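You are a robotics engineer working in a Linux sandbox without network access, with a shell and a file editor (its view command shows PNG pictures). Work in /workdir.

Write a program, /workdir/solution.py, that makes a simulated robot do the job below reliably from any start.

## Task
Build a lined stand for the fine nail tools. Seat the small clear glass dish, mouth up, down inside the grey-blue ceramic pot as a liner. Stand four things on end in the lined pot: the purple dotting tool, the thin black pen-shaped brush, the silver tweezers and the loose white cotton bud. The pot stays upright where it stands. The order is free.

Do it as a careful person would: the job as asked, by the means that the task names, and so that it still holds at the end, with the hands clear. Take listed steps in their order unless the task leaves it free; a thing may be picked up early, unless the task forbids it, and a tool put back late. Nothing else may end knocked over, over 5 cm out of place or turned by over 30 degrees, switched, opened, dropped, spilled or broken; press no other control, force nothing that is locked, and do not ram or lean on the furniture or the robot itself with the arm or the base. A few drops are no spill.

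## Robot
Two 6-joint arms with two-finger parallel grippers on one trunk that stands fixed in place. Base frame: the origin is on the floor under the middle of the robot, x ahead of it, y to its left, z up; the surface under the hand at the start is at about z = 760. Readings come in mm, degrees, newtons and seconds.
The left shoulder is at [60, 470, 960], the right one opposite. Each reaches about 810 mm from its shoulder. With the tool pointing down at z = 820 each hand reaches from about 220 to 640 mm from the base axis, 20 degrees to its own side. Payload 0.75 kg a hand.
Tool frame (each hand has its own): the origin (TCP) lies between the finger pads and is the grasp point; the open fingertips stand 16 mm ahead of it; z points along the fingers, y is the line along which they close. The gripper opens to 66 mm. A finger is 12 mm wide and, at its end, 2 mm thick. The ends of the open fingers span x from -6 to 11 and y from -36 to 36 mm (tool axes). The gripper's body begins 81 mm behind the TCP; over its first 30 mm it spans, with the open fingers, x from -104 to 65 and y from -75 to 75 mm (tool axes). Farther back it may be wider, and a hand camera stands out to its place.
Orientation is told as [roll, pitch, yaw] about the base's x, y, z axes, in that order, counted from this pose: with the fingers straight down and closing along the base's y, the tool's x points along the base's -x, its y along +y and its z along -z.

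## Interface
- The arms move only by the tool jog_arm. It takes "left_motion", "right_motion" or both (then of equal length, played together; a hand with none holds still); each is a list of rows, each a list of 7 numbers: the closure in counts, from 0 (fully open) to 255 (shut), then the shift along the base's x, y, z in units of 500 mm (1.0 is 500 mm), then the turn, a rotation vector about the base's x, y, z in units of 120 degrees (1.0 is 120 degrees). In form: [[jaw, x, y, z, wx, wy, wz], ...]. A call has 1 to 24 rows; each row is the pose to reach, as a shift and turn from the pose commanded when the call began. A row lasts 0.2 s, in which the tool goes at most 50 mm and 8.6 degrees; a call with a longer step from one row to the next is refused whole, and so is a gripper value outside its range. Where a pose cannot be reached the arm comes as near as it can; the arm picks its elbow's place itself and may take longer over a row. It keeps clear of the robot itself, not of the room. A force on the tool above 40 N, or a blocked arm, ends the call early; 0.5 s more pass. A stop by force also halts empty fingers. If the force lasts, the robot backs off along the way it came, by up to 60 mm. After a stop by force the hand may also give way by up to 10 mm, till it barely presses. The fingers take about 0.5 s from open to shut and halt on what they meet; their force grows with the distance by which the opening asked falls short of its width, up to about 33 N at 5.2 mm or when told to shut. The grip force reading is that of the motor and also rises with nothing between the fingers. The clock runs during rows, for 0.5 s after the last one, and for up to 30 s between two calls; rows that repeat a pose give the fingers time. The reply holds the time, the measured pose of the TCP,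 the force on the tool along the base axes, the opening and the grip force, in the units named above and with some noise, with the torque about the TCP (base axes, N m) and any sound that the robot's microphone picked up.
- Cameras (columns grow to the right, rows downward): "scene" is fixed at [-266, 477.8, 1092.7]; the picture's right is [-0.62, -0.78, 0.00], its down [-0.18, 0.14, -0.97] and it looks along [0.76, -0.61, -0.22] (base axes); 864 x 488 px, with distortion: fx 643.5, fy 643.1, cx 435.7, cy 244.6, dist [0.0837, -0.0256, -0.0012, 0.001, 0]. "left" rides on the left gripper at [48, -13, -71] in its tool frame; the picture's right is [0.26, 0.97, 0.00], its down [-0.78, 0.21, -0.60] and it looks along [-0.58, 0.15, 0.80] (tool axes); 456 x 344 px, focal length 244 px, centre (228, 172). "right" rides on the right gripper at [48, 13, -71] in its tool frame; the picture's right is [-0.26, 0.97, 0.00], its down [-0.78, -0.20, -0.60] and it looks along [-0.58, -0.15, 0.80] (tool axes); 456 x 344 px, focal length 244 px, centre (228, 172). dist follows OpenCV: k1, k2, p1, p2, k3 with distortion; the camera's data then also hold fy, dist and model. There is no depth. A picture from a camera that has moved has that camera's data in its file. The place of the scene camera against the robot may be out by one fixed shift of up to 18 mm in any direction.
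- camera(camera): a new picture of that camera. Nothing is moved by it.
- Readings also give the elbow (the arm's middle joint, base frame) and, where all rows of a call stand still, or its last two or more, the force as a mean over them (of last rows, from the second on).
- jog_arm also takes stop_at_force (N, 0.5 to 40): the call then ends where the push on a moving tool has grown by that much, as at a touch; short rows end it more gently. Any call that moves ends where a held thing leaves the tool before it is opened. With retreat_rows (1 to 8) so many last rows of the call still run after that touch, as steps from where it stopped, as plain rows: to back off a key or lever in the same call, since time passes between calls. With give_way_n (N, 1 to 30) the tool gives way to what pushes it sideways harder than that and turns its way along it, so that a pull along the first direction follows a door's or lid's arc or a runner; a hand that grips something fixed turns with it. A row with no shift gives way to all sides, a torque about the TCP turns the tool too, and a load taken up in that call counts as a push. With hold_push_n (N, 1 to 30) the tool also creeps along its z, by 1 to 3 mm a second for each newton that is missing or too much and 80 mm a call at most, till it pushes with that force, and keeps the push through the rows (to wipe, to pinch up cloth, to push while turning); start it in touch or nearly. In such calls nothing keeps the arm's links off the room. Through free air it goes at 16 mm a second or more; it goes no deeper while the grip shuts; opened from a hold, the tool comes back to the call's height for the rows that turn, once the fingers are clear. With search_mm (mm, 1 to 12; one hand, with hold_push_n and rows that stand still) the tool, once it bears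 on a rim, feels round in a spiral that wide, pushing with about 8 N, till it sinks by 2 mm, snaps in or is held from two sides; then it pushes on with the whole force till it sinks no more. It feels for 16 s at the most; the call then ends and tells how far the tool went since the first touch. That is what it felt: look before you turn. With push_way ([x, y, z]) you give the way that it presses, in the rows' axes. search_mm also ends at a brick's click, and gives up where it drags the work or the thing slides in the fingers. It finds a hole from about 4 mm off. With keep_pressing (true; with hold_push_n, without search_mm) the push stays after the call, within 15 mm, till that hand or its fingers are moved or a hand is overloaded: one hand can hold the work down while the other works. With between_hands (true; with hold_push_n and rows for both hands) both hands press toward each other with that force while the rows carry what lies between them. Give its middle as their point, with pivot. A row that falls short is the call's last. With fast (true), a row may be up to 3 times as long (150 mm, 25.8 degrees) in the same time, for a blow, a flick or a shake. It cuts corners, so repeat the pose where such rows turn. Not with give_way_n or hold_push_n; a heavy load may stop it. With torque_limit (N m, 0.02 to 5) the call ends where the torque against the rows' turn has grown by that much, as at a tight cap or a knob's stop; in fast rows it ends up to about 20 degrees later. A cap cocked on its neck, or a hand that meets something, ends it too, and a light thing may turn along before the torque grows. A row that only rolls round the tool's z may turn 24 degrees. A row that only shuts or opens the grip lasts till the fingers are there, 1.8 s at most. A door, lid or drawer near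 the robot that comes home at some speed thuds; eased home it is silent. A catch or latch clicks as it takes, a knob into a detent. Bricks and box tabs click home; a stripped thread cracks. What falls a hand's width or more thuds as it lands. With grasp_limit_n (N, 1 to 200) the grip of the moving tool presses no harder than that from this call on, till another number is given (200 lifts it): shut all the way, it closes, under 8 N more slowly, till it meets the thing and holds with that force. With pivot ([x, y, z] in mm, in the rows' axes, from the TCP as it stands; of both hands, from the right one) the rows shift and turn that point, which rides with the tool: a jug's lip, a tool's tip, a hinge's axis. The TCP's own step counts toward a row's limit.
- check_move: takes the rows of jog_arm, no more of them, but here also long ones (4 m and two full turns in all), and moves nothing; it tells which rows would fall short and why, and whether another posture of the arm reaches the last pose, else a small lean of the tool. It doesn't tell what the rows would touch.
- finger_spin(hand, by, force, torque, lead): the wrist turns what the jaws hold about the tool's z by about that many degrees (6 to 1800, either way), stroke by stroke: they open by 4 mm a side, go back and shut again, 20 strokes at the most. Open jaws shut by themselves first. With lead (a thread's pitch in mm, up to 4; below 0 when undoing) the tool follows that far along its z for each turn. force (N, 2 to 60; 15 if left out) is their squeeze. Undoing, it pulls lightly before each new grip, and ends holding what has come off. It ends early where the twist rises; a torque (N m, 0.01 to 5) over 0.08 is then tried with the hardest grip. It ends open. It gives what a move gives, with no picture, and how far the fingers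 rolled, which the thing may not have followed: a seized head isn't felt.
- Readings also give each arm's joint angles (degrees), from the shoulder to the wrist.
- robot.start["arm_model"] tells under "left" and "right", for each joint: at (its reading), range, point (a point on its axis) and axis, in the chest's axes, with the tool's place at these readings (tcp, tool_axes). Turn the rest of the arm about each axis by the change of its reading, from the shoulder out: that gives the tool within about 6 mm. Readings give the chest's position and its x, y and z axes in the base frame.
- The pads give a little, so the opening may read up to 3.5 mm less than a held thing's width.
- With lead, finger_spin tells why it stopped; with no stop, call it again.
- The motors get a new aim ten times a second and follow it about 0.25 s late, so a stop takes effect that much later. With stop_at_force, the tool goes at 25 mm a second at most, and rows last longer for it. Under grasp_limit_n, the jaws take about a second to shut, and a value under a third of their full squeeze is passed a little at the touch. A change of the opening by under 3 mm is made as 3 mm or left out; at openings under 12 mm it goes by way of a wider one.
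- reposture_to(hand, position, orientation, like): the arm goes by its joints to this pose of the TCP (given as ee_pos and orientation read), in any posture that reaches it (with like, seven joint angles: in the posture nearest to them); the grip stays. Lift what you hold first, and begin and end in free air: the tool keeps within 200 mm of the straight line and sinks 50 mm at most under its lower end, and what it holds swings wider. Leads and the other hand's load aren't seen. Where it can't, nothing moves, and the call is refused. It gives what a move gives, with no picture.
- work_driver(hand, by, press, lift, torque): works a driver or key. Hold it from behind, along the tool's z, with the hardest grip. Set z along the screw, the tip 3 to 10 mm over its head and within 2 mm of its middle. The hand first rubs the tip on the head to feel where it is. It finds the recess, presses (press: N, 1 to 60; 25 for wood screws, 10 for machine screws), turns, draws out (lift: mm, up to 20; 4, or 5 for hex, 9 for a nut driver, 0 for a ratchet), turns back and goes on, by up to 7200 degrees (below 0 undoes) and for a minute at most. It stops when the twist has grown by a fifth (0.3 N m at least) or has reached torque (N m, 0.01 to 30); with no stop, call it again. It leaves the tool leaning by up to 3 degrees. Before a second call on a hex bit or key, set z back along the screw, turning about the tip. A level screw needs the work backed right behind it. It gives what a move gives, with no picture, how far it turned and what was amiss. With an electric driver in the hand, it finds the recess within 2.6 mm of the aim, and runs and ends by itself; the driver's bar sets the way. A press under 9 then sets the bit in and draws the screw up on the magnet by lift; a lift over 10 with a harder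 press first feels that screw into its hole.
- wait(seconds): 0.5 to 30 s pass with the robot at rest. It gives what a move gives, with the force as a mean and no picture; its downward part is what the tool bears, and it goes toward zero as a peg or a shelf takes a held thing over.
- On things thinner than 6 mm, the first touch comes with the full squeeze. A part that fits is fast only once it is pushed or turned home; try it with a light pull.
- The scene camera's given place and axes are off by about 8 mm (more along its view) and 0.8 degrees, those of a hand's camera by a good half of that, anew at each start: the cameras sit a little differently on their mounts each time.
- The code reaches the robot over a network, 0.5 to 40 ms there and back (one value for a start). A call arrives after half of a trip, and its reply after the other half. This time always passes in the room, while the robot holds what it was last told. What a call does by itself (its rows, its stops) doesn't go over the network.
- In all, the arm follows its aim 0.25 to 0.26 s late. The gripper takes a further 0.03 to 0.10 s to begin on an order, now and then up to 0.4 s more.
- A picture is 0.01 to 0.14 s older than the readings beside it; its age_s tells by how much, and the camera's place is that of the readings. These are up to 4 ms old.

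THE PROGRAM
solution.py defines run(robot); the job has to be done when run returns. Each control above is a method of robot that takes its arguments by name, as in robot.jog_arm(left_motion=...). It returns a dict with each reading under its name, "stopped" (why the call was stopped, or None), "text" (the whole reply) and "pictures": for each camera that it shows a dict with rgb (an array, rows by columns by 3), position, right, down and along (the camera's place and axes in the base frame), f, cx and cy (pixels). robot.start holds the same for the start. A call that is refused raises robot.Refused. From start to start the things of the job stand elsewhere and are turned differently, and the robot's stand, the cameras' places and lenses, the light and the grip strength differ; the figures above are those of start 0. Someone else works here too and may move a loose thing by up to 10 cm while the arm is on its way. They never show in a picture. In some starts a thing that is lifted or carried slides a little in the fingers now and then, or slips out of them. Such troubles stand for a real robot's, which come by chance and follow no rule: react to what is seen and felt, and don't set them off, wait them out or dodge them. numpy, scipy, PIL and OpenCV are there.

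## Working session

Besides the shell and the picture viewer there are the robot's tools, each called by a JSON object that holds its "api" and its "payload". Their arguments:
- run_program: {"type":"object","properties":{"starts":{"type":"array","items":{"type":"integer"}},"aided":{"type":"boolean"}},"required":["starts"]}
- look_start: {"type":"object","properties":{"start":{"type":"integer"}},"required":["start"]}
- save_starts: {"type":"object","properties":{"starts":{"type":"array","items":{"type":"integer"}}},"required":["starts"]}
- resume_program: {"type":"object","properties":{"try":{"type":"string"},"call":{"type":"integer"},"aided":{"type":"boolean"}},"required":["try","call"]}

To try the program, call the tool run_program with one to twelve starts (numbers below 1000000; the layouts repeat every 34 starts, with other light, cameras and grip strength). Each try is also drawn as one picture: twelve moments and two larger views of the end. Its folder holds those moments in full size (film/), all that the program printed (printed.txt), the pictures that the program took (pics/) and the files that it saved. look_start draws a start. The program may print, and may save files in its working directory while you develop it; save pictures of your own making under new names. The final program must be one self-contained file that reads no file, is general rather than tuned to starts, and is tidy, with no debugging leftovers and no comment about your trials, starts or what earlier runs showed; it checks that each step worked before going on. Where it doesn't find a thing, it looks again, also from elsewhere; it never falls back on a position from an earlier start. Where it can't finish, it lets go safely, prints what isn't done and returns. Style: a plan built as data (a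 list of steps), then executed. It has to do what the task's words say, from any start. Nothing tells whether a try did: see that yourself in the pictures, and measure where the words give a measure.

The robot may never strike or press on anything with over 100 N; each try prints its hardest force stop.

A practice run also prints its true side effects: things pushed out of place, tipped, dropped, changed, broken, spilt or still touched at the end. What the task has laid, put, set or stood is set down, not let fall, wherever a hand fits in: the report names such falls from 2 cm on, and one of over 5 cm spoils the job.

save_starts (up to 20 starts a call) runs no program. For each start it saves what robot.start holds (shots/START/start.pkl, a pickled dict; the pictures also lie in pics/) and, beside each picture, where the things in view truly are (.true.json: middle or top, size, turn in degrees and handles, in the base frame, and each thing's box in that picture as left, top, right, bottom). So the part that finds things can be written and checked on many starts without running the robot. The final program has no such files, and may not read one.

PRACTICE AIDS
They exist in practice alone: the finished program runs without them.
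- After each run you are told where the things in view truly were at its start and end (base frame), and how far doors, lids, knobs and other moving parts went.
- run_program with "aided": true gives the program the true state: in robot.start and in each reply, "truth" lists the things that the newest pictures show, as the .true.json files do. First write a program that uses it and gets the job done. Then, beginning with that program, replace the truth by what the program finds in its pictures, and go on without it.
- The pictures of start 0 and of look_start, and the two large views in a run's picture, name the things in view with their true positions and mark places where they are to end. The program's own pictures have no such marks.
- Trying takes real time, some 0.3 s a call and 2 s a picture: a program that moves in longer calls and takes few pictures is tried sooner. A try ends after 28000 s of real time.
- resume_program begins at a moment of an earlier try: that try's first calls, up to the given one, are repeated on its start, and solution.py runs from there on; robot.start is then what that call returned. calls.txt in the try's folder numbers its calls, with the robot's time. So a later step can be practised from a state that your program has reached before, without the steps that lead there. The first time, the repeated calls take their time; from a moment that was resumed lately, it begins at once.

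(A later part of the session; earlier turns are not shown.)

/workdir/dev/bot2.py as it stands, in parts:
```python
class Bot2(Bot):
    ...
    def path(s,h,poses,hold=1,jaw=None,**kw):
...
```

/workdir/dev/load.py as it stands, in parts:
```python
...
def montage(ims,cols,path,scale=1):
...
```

View /tmp/a.png

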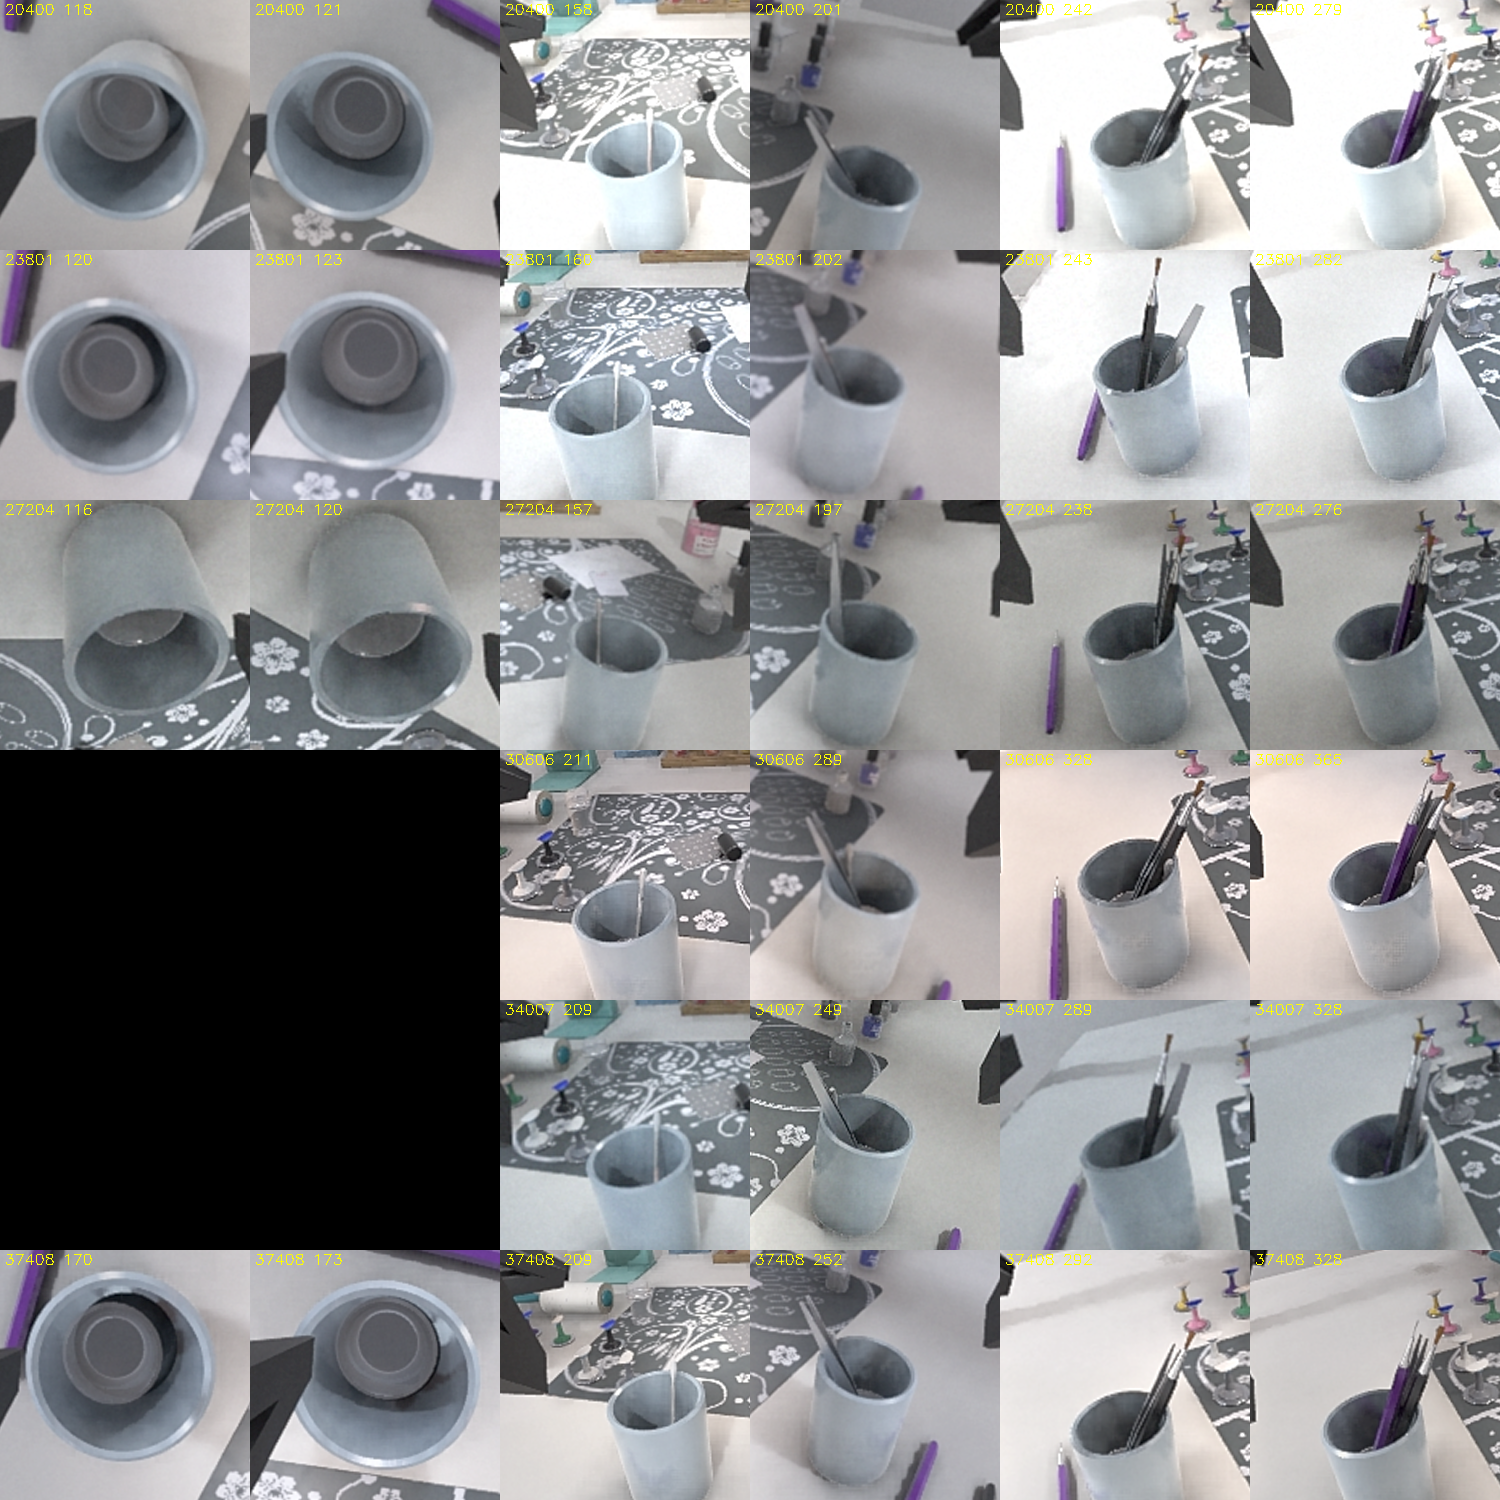

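View /tmp/b.png

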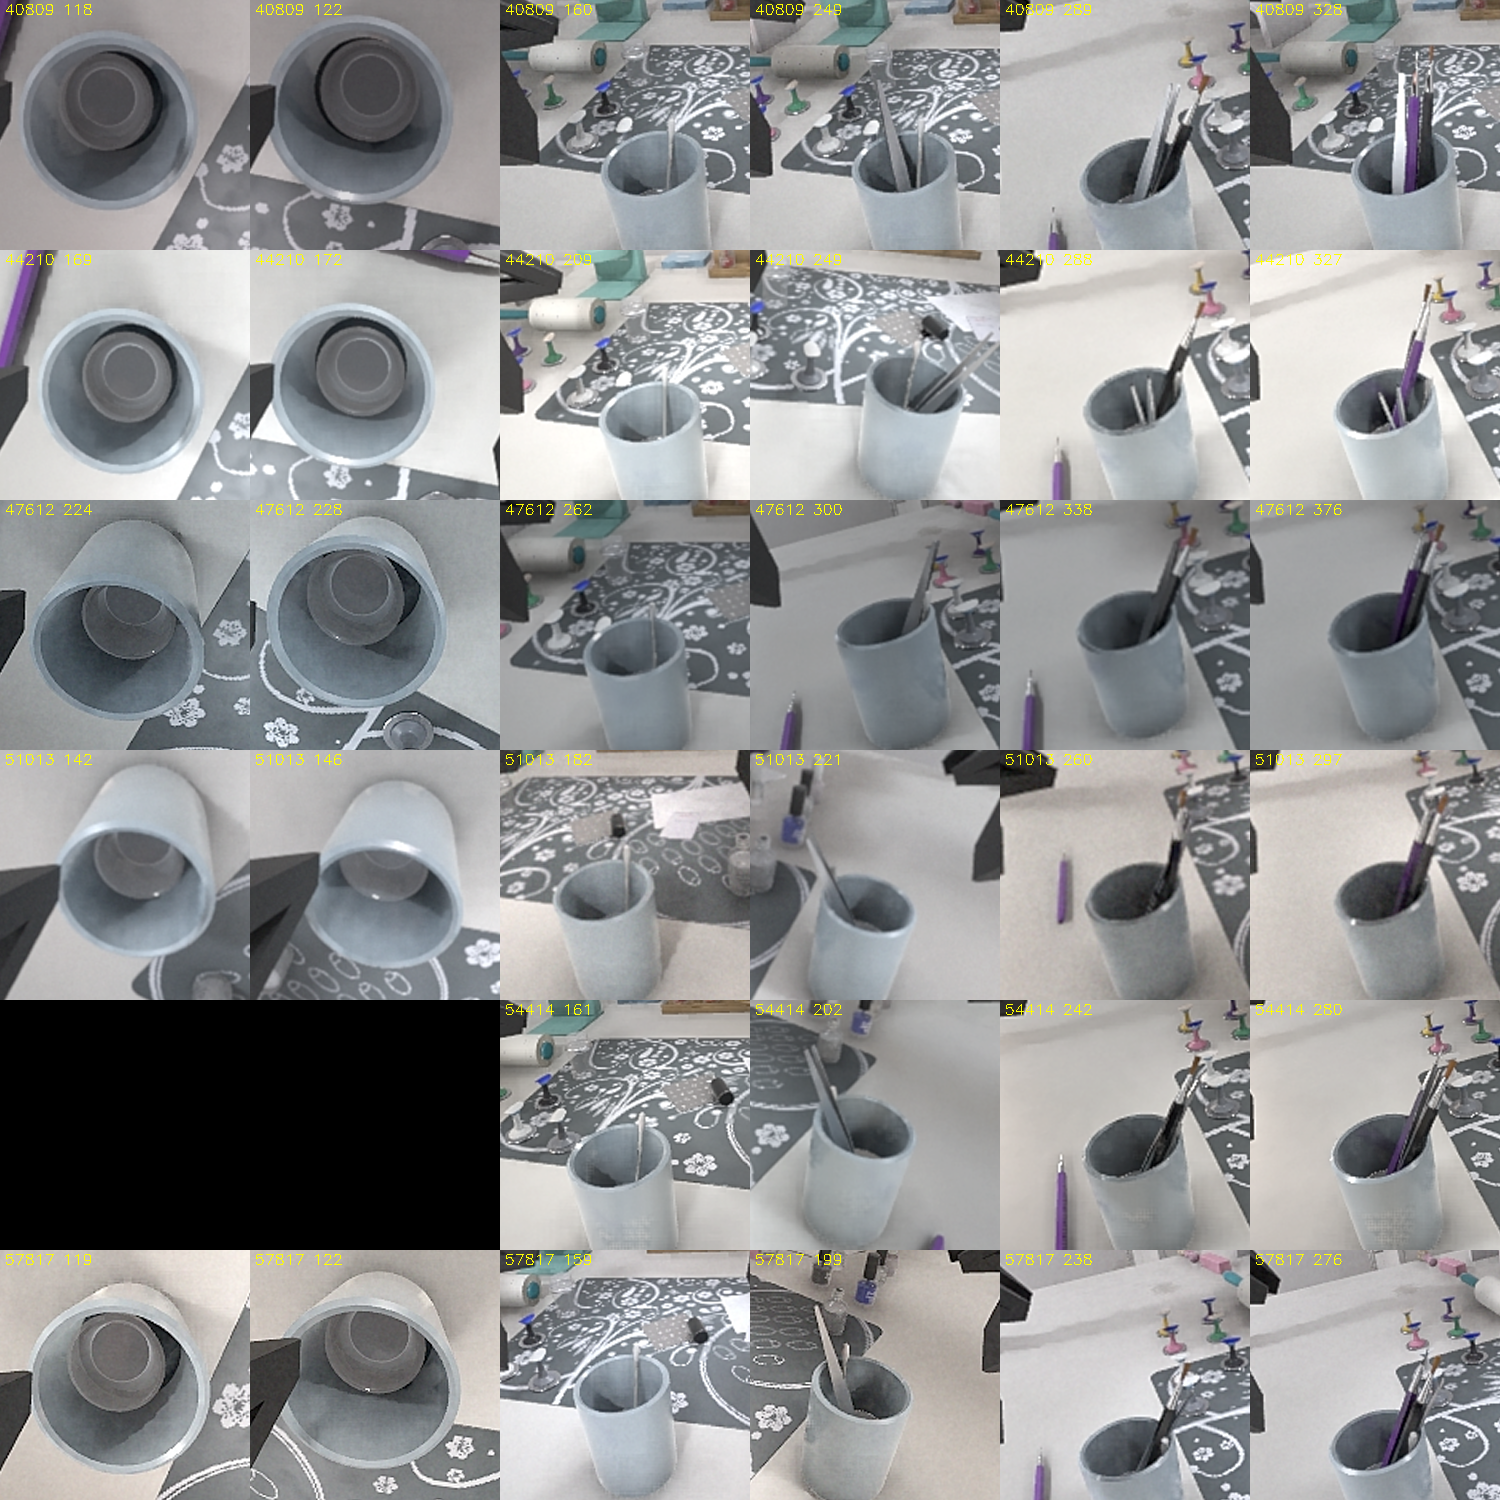

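```bash
cd /workdir; for s in 34007 54414 47612; do r=runs/023_start$s;  echo $s $(ls $r/pics/*.png | sed 's/.*\///; s/.png//; s/_left/L/; s/_right/R/; s/_scene/S/' | tail -n +21 | tr '\n' ' '); done; awk '{printf "%s:%s%s ", $1,$2,($4=="camera"?"C":"")}' runs/023_start30606/calls.txt; echo; sed -n 420,500p solution.py
```

```text
34007 076R 082L 086L 089L 093L 096L 099L 103L 109R 112R 115R 119R 122R 126R 132L 137L 148R 150L 167L 172L 176L 181L 195R 197R 199R 209R 217R 221R 235L 237L 240L 249L 257L 261L 275R 277R 279R 289R 297L 301L 315R 317R 319R 328R
54414 076R 082L 087L 099R 101L 119L 124L 128L 133L 147R 149R 151R 161R 171R 175R 188L 190L 192L 202L 210L 214L 229R 231R 233R 242R 249L 253L 266R 268R 270R 280R
47612 077R 082R 086R 112L 118L 121L 124L 128L 131L 134L 141R 144R 148R 151R 154R 158R 163R 167R 188L 193L 207R 209L 224L 228L 231L 235L 248R 250R 252R 262R 270L 274L 287R 289R 291R 300R 308L 312L 325R 327R 329R 338R 346L 350L 363R 365R 367R 376R
1:4.3 2:6.9 3:7.6 4:7.7C 5:10.8 6:11.6 7:11.6C 8:14.2 9:14.9 10:15.0C 11:17.3 12:18.0 13:18.1C 14:21.8 15:22.6 16:22.6C 17:26.2 18:26.9 19:27.0C 20:31.5 21:35.9 22:36.6 23:36.6C 24:41.2 25:43.3 26:44.1 27:44.1C 28:48.8 29:50.5 30:51.2 31:51.3C 32:55.4 33:59.0 34:59.7 35:59.8C 36:62.9 37:63.7 38:63.7C 39:66.3 40:67.0 41:67.0C 42:69.4 43:70.1 44:70.2C 45:73.9 46:74.7 47:74.7C 48:78.2 49:79.0 50:79.0C 51:83.6 52:87.9 53:88.7 54:88.7C 55:93.3 56:95.4 57:96.2 58:96.2C 59:100.8 60:102.5 61:103.2 62:103.3C 63:133.3 64:138.0 65:139.3 66:140.1 67:140.1C 68:144.5 69:145.2 70:145.3C 71:148.0 72:148.8 73:148.8C 74:151.4 75:152.1 76:152.2C 77:154.5 78:155.3 79:155.3C 80:159.1 81:159.8 82:159.8C 83:163.4 84:164.1 85:164.2C 86:168.7 87:169.9 88:173.0 89:173.8 90:173.8C 91:176.8 92:177.5 93:177.6C 94:180.1 95:180.8 96:180.9C 97:183.2 98:184.0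 99:184.0C 100:187.8 101:188.5 102:188.6C 103:192.1 104:192.8 105:192.9C 106:211.5 107:212.7 108:217.4 109:218.7 110:219.4 111:219.5C 112:221.2 113:225.6 114:226.3 115:226.4C 116:227.7 117:228.9 118:229.8 119:230.8 120:232.1 121:233.4 122:235.6 123:240.2 124:241.7 125:246.0 126:246.8 127:246.8C 128:248.8 129:248.8C 130:250.6 131:251.7 132:252.9 133:254.0 134:255.3 135:256.7 136:258.2 137:259.6 138:263.1 139:267.2 140:271.8 141:274.5 142:276.1 143:276.8 144:276.9C 145:281.4 146:283.2 147:283.9 148:283.9C 149:290.4 150:291.3 151:292.0 152:292.1C 153:293.9 154:296.6 155:297.4 156:297.4C 157:299.2 158:300.3 159:301.4 160:302.2 161:303.5 162:304.9 163:309.4 164:314.0 165:316.9 166:321.5 167:322.3 168:322.3C 169:323.3 170:323.4C 171:324.7 172:324.7C 173:325.8 174:327.1 175:329.3 176:330.8 177:331.9 178:333.3 179:335.4 180:337.0 181:337.0C 182:341.7 183:342.4 184:343.9 185:348.5 186:352.8 187:353.6 188:353.6C 189:356.8 190:357.5 191:357.5C 192:360.1 193:360.8 194:360.9C 195:363.2 196:364.0 197:364.0C 198:367.8 199:368.5 200:368.5C 201:372.1 202:372.8 203:372.9C 204:377.4 205:380.1 206:383.9 207:384.6 208:384.7C 209:387.8 210:388.6 211:388.6C 212:391.1 213:391.9 214:391.9C 215:394.3 216:395.0 217:395.1C 218:398.8 219:399.6 220:399.6C 221:403.1 222:403.9 223:403.9C 224:418.1 225:418.9 226:418.9C 227:420.7 228:423.7 229:424.4 230:424.4C 231:425.8 232:426.9 233:428.1 234:428.8 235:430.1 236:431.5 237:436.1 238:438.8 239:443.4 240:444.2 241:444.2C 242:445.2 243:445.2C 244:446.8 245:446.8C 246:447.9 247:449.2 248:451.8 249:453.5 250:454.9 251:457.0 252:459.2 253:460.7 254:460.8C 255:465.4 256:470.3 257:471.7 258:476.2 259:477.4 260:478.1 261:478.1C 262:479.9 263:483.1 264:483.8 265:483.9C 266:485.4 267:486.6 268:487.7 269:488.4 270:489.2 271:490.5 272:491.9 273:496.4 274:500.2 275:504.6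 276:506.1 277:506.9 278:506.9C 279:508.1 280:508.2C 281:509.5 282:509.5C 283:510.6 284:511.9 285:514.5 286:516.0 287:517.4 288:518.7 289:521.0 290:522.4 291:522.4C 292:526.9 293:531.7 294:533.8 295:535.4 296:536.1 297:536.1C 298:538.1 299:541.4 300:542.2 301:542.2C 302:543.5 303:544.7 304:545.8 305:546.6 306:547.3 307:548.6 308:550.0 309:554.6 310:558.7 311:563.5 312:564.2 313:564.2C 314:565.2 315:565.3C 316:566.6 317:566.6C 318:567.7 319:569.0 320:571.6 321:573.1 322:574.5 323:575.6 324:577.9 325:579.5 326:579.5C 327:584.2 328:588.7 329:590.7 
        bent = self.raised(q + [0, 0, self.chain.stretch(q) + 3, 0, 0, 0], height)
        high, nudge = np.r_[q[0], bent[1] - 0.5, q[2:]], np.array([0, 0.3, 0.3, 0, 0, 0])
        return [*np.linspace(q, high, 5) - nudge, high - nudge, high, high, bent]

    def way_over(self, goal, height):
        """Postures up from here, over everything lower than `height`, and down to the goal."""
        up, down = self.way_up(self.q, height), self.way_up(goal, height)[::-1]
        up += self.way_in(up[-1], height)
        change = down[0] - up[-1]
        count = int(max(np.abs(change[:3]).max() / 4, np.linalg.norm(change[3:]) / 7)) + 1
        return up[1:] + [self.raised(up[-1] + change * k / count, height) for k in range(count + 1)] + down

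    def travel(self, tip, axes, height):
        goal = self.chain.solve(np.asarray(tip, float), axes)
        for _ in range(4 if self.chain.ease(goal) > -4 else 0):
            with contextlib.suppress(FellShort):
                return self.follow(self.way_over(goal, height))
        raise Trouble(f"the {self.name} hand cannot reach {np.round(tip)}")

    @property
    def rest_pose(self):
        return self.chain.shoulder + [240, self.chain.side * 60, 60], DOWN

    def grip(self, opening):
        jaw = float(np.clip(255 * (1 - opening / FULL_OPENING), 0, 255))
        if jaw != self.jaw:
            self.jaw = jaw
            self.send([self.command] * 3)

    def look_still(self):
        self.send([self.command])
        return self.look()


# ------------------------------------------------------------------------------------------
# Calibration: where the cameras and the fingertips truly are
# ------------------------------------------------------------------------------------------
def plane_grid(low, high, z, step=1.0):
    x, y = np.meshgrid(np.arange(low[0], high[0], step), np.arange(low[1], high[1], step))
    return np.dstack([x, y, np.full_like(x, z)]).astype(np.float32)


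def find_fingertips(views):
    """The hand frame's origin in the camera's frame, from the open fingers' outline."""
    view, chain = views[0], views[0].chain
    greys = [cv2.cvtColor(v.rgb, cv2.COLOR_RGB2GRAY).astype(np.float32) for v in views]
    grey = np.percentile([g / np.percentile(g, 80) for g in greys], 70, axis=0).astype(np.float32)
    zoom = 4
    grey = cv2.resize(grey, None, fx=zoom, fy=zoom, interpolation=cv2.INTER_CUBIC)
    _, labels = cv2.connectedComponents((grey < 0.55).astype(np.uint8))
    place, axes = chain.mount
    corners = [np.array([TIP_WIDTH / 2, sign * view.opening / 2, 0]) for sign in (-1, 1)]

    def pixel(point):
        local = axes.T @ (point + TIP_IN_TOOL - place)
        return view.centre + view.focal * local[:2] / local[2]

    seen = []
    for corner in corners:
        sign = np.sign(corner[1])
        column, row = (zoom * pixel(corner + [-5, sign * 5, -20])).astype(int)
        near = labels[max(row - 40 * zoom, 0):row + 40 * zoom, max(column - 40 * zoom, 0):column + 40 * zoom]
        rows, columns = np.nonzero(labels == 1 + np.argmax(np.bincount(near.ravel(), minlength=2)[1:]))
        outline = (np.c_[columns, rows] + 0.5) / zoom - 0.5
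        outline = outline[np.linalg.norm(outline - pixel(corner), axis=1) < 60]
        outward = unit(pixel(corner + [1, -sign, 0]) - pixel(corner))
        seen.append(view.rays(outline[np.argmax(outline @ outward)]))
    depths = np.linalg.lstsq(np.c_[-seen[0], seen[1]], axes.T @ (corners[1] - corners[0]), rcond=None)[0]
    return (seen[0] * depths[0] + seen[1] * depths[1]) / 2 - axes.T @ [TIP_WIDTH / 2, 0, 0]


def flat_matches(views):
    """Pixels that pairs of pictures show of the same flat pattern on the table."""
    grid = plane_grid((250, -400), (900, 500), MAT)
    sift = cv2.SIFT_create(1500, contrastThreshold=0.02)
    features = []
    for view in views:
        top = view.sample(cv2.cvtColor(view.rgb, cv2.COLOR_RGB2GRAY), grid, cv2.INTER_CUBIC)
        usable = view.shows(grid) & (np.linalg.norm(grid - view.origin, axis=2) < 650)
        keys, descriptors = sift.detectAndCompute(top, cv2.erode(usable.astype(np.uint8), np.ones((7, 7))))
        features.append((np.array([key.pt for key in keys]).reshape(-1, 2) + grid[0, 0, :2], descriptors))
```

```bash
cd /workdir; python3 - <<'E'
import sys,cv2
sys.path.insert(0,'dev')
from load import montage
fs=['30606/pics/170_left','30606/pics/175_left','34007/pics/167_left','34007/pics/172_left','54414/pics/119_left','54414/pics/124_left']
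ims=[]
for f in fs:
    im=cv2.imread(f'runs/023_start{f}.png')[...,::-1].copy(); cv2.putText(im,f,(4,14),0,0.5,(255,255,0),1); ims.append(im)
montage(ims,3,'/tmp/m.png',1)
E
cmp solution.py /tmp/final_v1.py && cp solution.py /workdir/final_backup.txt && printf 'def run(robot):\n    print(robot.start["text"])\n' > solution.py
```

```text
(no output)
```

View /tmp/m.png

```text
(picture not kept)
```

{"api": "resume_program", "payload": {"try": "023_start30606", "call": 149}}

```text
start 30606: the program ran to its end; ended at 290 s after 0 calls; force stops 1, the hardest at 40 N; side effects: none; picture: runs/024_start30606/film.png
truly, at the start (base frame, mm): glass dish middle [377.0, -122.0, 774.0], turned 124.0 degrees; tool pot middle [445.0, 115.0, 795.0], turned 150.0 degrees; dotting tool middle [383.0, 157.0, 764.0], turned -90.0 degrees; clean-up brush middle [340.0, 167.0, 764.0], turned -90.0 degrees; decal tweezers middle [319.0, -124.0, 765.0], turned 103.0 degrees; cotton bud middle [340.0, 10.0, 762.0], turned 0.0 degrees; practice nail on the grey stand middle [533.0, 215.0, 778.0], turned -78.0 degrees; practice nail on the white stand middle [540.0, 270.0, 778.0], turned -95.0 degrees; practice nail on the pink stand middle [550.0, 355.0, 777.0], turned -86.0 degrees; practice nail on the black stand middle [600.0, 275.0, 778.0], turned -104.0 degrees; tweezers arm middle [315.0, -131.0, 764.0], turned to -0.0 degrees (shut 0.0, open 4.0); jelly stamper head middle [670.0, 265.0, 813.0], slid to -0.0 (shut 0.0, open 4.0); practice nail on the yellow stand middle [555.0, 415.0, 777.0], turned -68.0 degrees; practice nail on the green stand middle [610.0, 355.0, 777.0], turned -77.0 degrees; jelly stamper middle [670.0, 265.0, 784.0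], turned -90.0 degrees; polish brush cap middle [641.0, 85.0, 770.0], turned 32.0 degrees
truly, at the end (base frame, mm): tool pot middle [445.0, 115.0, 795.0], turned 151.0 degrees; dotting tool middle [383.0, 157.0, 764.0], turned -90.0 degrees; clean-up brush middle [340.0, 167.0, 764.0], turned -90.0 degrees; decal tweezers middle [319.0, -124.0, 765.0], turned 103.0 degrees; cotton bud middle [340.0, 10.0, 762.0], turned 0.0 degrees; tweezers arm middle [315.0, -131.0, 764.0], turned to -0.0 degrees (shut 0.0, open 4.0); silver stamping polish middle [555.0, -65.0, 785.0], turned -80.0 degrees; polish brush cap middle [555.0, -155.0, 798.0], turned -115.0 degrees; practice nail on the grey stand middle [533.0, 215.0, 778.0], turned -78.0 degrees; polish brush cap middle [641.0, 85.0, 770.0], turned 32.0 degrees; scraper card middle [649.0, 11.0, 762.0], turned -93.0 degrees; penguin stamping plate middle [639.0, 112.0, 762.0], turned 126.0 degrees; flowered work mat middle [648.0, 100.0, 761.0], turned -90.0 degrees; practice nail on the white stand middle [540.0, 270.0, 778.0], turned -95.0 degrees; polish brush cap middle [570.0, -280.0, 798.0], turned -59.0 degrees; gel polish bottle middle [570.0, -280.0, 783.0], turned -59.0 degrees
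truly, parts that move: tweezers arm turns from 0 (shut) to 4 (open) degrees: -0 at the start, -0 to -0 on the way, -0 at the end; jelly stamper head slides from 0 (shut) to 4 (open) mm: -0 at the start, -0 to -0 on the way, -0 at the end
time: 290.4
left_ee_pos: [329.8, -1.3, 886.8]
left_orientation: [2.0, 9.4, 94.5]
left_ft_force: [14.6, -23.3, -1.2]
left_wrist_torque: [0.4, 0.19, -0.1]
left_grip_width: 66.0
left_gripper_force: 0.1
left_joint angles: [58.0, 36.9, 0.0, 68.7, 6.6, 67.1, 150.0]
left_elbow: [181.0, 277.0, 1163.9]
right_ee_pos: [302.9, -408.6, 1042.0]
right_orientation: [3.7, -1.1, 2.3]
right_ft_force: [4.2, 1.1, 0.0]
right_wrist_torque: [0.05, -0.05, -0.02]
right_grip_width: 66.0
right_gripper_force: 0.0
right_joint angles: [11.4, -21.6, 0.0, 115.4, 3.5, 84.6, 8.7]
right_elbow: [5.9, -481.2, 1260.9]
left joints allow a turn about the tool's z of: [320.0, -20.0]
chest position: [-0.0, -0.0, 960.1]
chest axes: [[1.0, 0.0, 0.0], [0.0, 1.0, 0.0], [0.0, 0.0, 1.0]]
stops so far: 1, the hardest at 40 N
```

```bash
cd /workdir; cp /tmp/final_v1.py solution.py; cmp solution.py final_backup.txt && cmp solution.py runs/023_start30606/solution.py && echo restored
```

```text
restored
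```

```bash
cd /workdir; for s in 30606 34007 44210; do echo $s; awk 'NR>=60&&NR<=152{if($4=="camera")printf "C| "; else printf "%s:%.1f ", $1,$2-p} {p=$2}' runs/023_start$s/calls.txt; echo; done
```

```text
30606
60:1.7 61:0.7 C| 63:30.0 64:4.7 65:1.3 66:0.8 C| 68:4.4 69:0.7 C| 71:2.7 72:0.8 C| 74:2.6 75:0.7 C| 77:2.3 78:0.8 C| 80:3.8 81:0.7 C| 83:3.6 84:0.7 C| 86:4.5 87:1.2 88:3.1 89:0.8 C| 91:3.0 92:0.7 C| 94:2.5 95:0.7 C| 97:2.3 98:0.8 C| 100:3.8 101:0.7 C| 103:3.5 104:0.7 C| 106:18.6 107:1.2 108:4.7 109:1.3 110:0.7 C| 112:1.7 113:4.4 114:0.7 C| 116:1.3 117:1.2 118:0.9 119:1.0 120:1.3 121:1.3 122:2.2 123:4.6 124:1.5 125:4.3 126:0.8 C| 128:2.0 C| 130:1.8 131:1.1 132:1.2 133:1.1 134:1.3 135:1.4 136:1.5 137:1.4 138:3.5 139:4.1 140:4.6 141:2.7 142:1.6 143:0.7 C| 145:4.5 146:1.8 147:0.7 C| 149:6.5 150:0.9 151:0.7 C| 
34007
60:1.8 61:0.7 C| 63:29.6 64:4.6 65:1.1 66:0.8 C| 68:4.4 69:0.7 C| 71:2.7 72:0.8 C| 74:2.5 75:0.8 C| 77:2.3 78:0.8 C| 80:3.7 81:0.8 C| 83:3.5 84:0.8 C| 86:4.6 87:1.2 88:3.1 89:0.7 C| 91:3.0 92:0.7 C| 94:2.6 95:0.7 C| 97:2.4 98:0.7 C| 100:3.8 101:0.7 C| 103:3.6 104:0.7 C| 106:16.8 107:1.2 108:4.5 109:0.7 C| 111:1.5 112:2.3 113:0.8 C| 115:1.3 116:1.2 117:1.1 118:1.3 119:1.6 120:4.6 121:1.3 122:4.5 123:0.7 C| 125:1.9 C| 127:1.6 128:1.1 129:1.1 130:1.6 131:1.3 132:1.5 133:1.7 134:1.4 135:3.5 136:4.3 137:4.6 138:2.9 139:1.5 140:0.8 C| 142:4.5 143:1.8 144:0.7 C| 146:6.4 147:1.0 148:0.7 C| 150:2.0 151:2.9 152:0.7 
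44210
60:1.8 61:0.7 C| 63:29.0 64:4.6 65:1.3 66:0.8 C| 68:4.6 69:0.7 C| 71:3.0 72:0.7 C| 74:2.5 75:0.8 C| 77:2.3 78:0.8 C| 80:3.8 81:0.7 C| 83:3.6 84:0.8 C| 86:4.6 87:1.1 88:3.1 89:0.8 C| 91:3.0 92:0.7 C| 94:2.6 95:0.7 C| 97:2.3 98:0.8 C| 100:3.8 101:0.7 C| 103:3.6 104:0.9 C| 106:17.7 107:2.6 108:4.5 109:0.8 110:0.7 C| 112:1.6 113:2.4 114:0.7 C| 116:1.4 117:1.1 118:1.2 119:1.3 120:1.6 121:2.7 122:4.4 123:0.7 C| 125:2.0 C| 127:1.7 128:1.1 129:1.2 130:1.1 131:1.6 132:1.5 133:1.8 134:0.9 135:1.3 136:3.6 137:4.1 138:4.6 139:1.5 140:1.6 141:0.7 C| 143:3.8 144:0.7 C| 146:6.1 147:1.0 148:0.7 C| 150:1.8 151:2.9 152:0.8 
```

```bash
cd /workdir; printf 'def run(robot):\n    print(robot.start["text"])\n' > solution.py
```

```text
(no output)
```

{"api": "resume_program", "payload": {"try": "023_start30606", "call": 122}}

```text
start 30606: the program ran to its end; ended at 236 s after 0 calls; force stops 1, the hardest at 40 N; side effects: dappen dish is still touched; dappen dish does not stay where it was left; picture: runs/025_start30606/film.png
truly, at the start (base frame, mm): glass dish middle [377.0, -122.0, 774.0], turned 124.0 degrees; tool pot middle [445.0, 115.0, 795.0], turned 150.0 degrees; dotting tool middle [383.0, 157.0, 764.0], turned -90.0 degrees; clean-up brush middle [340.0, 167.0, 764.0], turned -90.0 degrees; decal tweezers middle [319.0, -124.0, 765.0], turned 103.0 degrees; cotton bud middle [340.0, 10.0, 762.0], turned 0.0 degrees; practice nail on the grey stand middle [533.0, 215.0, 778.0], turned -78.0 degrees; practice nail on the white stand middle [540.0, 270.0, 778.0], turned -95.0 degrees; practice nail on the pink stand middle [550.0, 355.0, 777.0], turned -86.0 degrees; practice nail on the black stand middle [600.0, 275.0, 778.0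], turned -104.0 degrees; tweezers arm middle [315.0, -131.0, 764.0], turned to -0.0 degrees (shut 0.0, open 4.0); jelly stamper head middle [670.0, 265.0, 813.0], slid to -0.0 (shut 0.0, open 4.0); practice nail on the yellow stand middle [555.0, 415.0, 777.0], turned -68.0 degrees; practice nail on the green stand middle [610.0, 355.0, 777.0], turned -77.0 degrees; jelly stamper middle [670.0, 265.0, 784.0], turned -90.0 degrees; polish brush cap middle [641.0, 85.0, 770.0], turned 32.0 degrees
truly, at the end (base frame, mm): glass dish middle [380.0, -131.0, 941.0], turned 125.0 degrees; tool pot middle [445.0, 115.0, 795.0], turned 150.0 degrees; dotting tool middle [383.0, 157.0, 764.0], turned -90.0 degrees; clean-up brush middle [340.0, 167.0, 764.0], turned -90.0 degrees; decal tweezers middle [319.0, -124.0, 765.0], turned 103.0 degrees; cotton bud middle [340.0, 10.0, 762.0], turned 0.0 degrees; tweezers arm middle [315.0, -131.0, 764.0], turned to -0.0 degrees (shut 0.0, open 4.0); polish brush cap middle [555.0, -155.0, 798.0], turned -115.0 degrees; silver stamping polish middle [555.0, -65.0, 785.0], turned -80.0 degrees; polish brush cap middle [570.0, -280.0, 798.0], turned -59.0 degrees; gel polish bottle middle [570.0, -280.0, 783.0], turned -59.0 degrees; polish brush cap middle [635.0, -220.0, 798.0], turned -73.0 degrees; top coat bottle middle [635.0, -220.0, 783.0], turned -73.0 degrees; scraper card middle [649.0, 11.0, 762.0], turned -93.0 degrees; polish brush cap middle [641.0, 85.0, 770.0], turned 32.0 degrees; dispenser lid middle [738.0, -175.0, 858.0], turned to 0.0 degrees (shut 0.0, open 125.0)
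truly, parts that move: tweezers arm turns from 0 (shut) to 4 (open) degrees: -0 at the start, -0 to -0 on the way, -0 at the end; jelly stamper head slides from 0 (shut) to 4 (open) mm: -0 at the start, -0 to -0 on the way, -0 at the end; dispenser lid turns from 0 (shut) to 125 (open) degrees: 0 at the start, 0 to 0 on the way, 0 at the end
time: 235.6
left_ee_pos: [365.3, -116.7, 956.1]
left_orientation: [-8.6, 25.8, 89.1]
left_ft_force: [3.1, -7.1, 6.0]
left_wrist_torque: [0.41, 0.17, -0.03]
left_grip_width: 4.8
left_gripper_force: 32.7
left_joint angles: [61.1, 52.5, 0.0, 30.2, 5.1, 70.7, 151.6]
left_elbow: [193.0, 230.0, 1095.9]
right_ee_pos: [298.0, -406.2, 1034.5]
right_orientation: [4.5, -2.9, 3.1]
right_ft_force: [-0.5, -1.2, 0.9]
right_wrist_torque: [0.07, 0.12, 0.0]
right_grip_width: 66.0
right_gripper_force: 0.0
right_joint angles: [11.7, -23.5, 0.0, 118.5, 4.1, 81.6, 7.9]
right_elbow: [-4.1, -483.2, 1258.9]
left joints allow a turn about the tool's z of: [320.0, -20.0]
chest position: [-0.0, -0.0, 960.1]
chest axes: [[1.0, 0.0, 0.0], [0.0, 1.0, 0.0], [0.0, 0.0, 1.0]]
stops so far: 1, the hardest at 40 N
stopped in row 9 (left hand): the force on the tool passed its limit at 40 N (the readings are from after the stop); the commanded pose is now the measured one
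```

```bash
cd /workdir; cp /tmp/final_v1.py solution.py; cmp solution.py runs/023_start30606/solution.py && echo restored
```

```text
restored
```

```bash
cd /workdir; rm -f final_backup.txt; cmp solution.py /tmp/final_v1.py && python3 dev/lint.py; python3 -c "print([(n,n%34) for n in [61218,64619,68023,71425,74826,78227,81628,85029,88430,91831,95232,98604]])"
```

```text
unused run
[(61218, 18), (64619, 19), (68023, 23), (71425, 25), (74826, 26), (78227, 27), (81628, 28), (85029, 29), (88430, 30), (91831, 31), (95232, 32), (98604, 4)]
```

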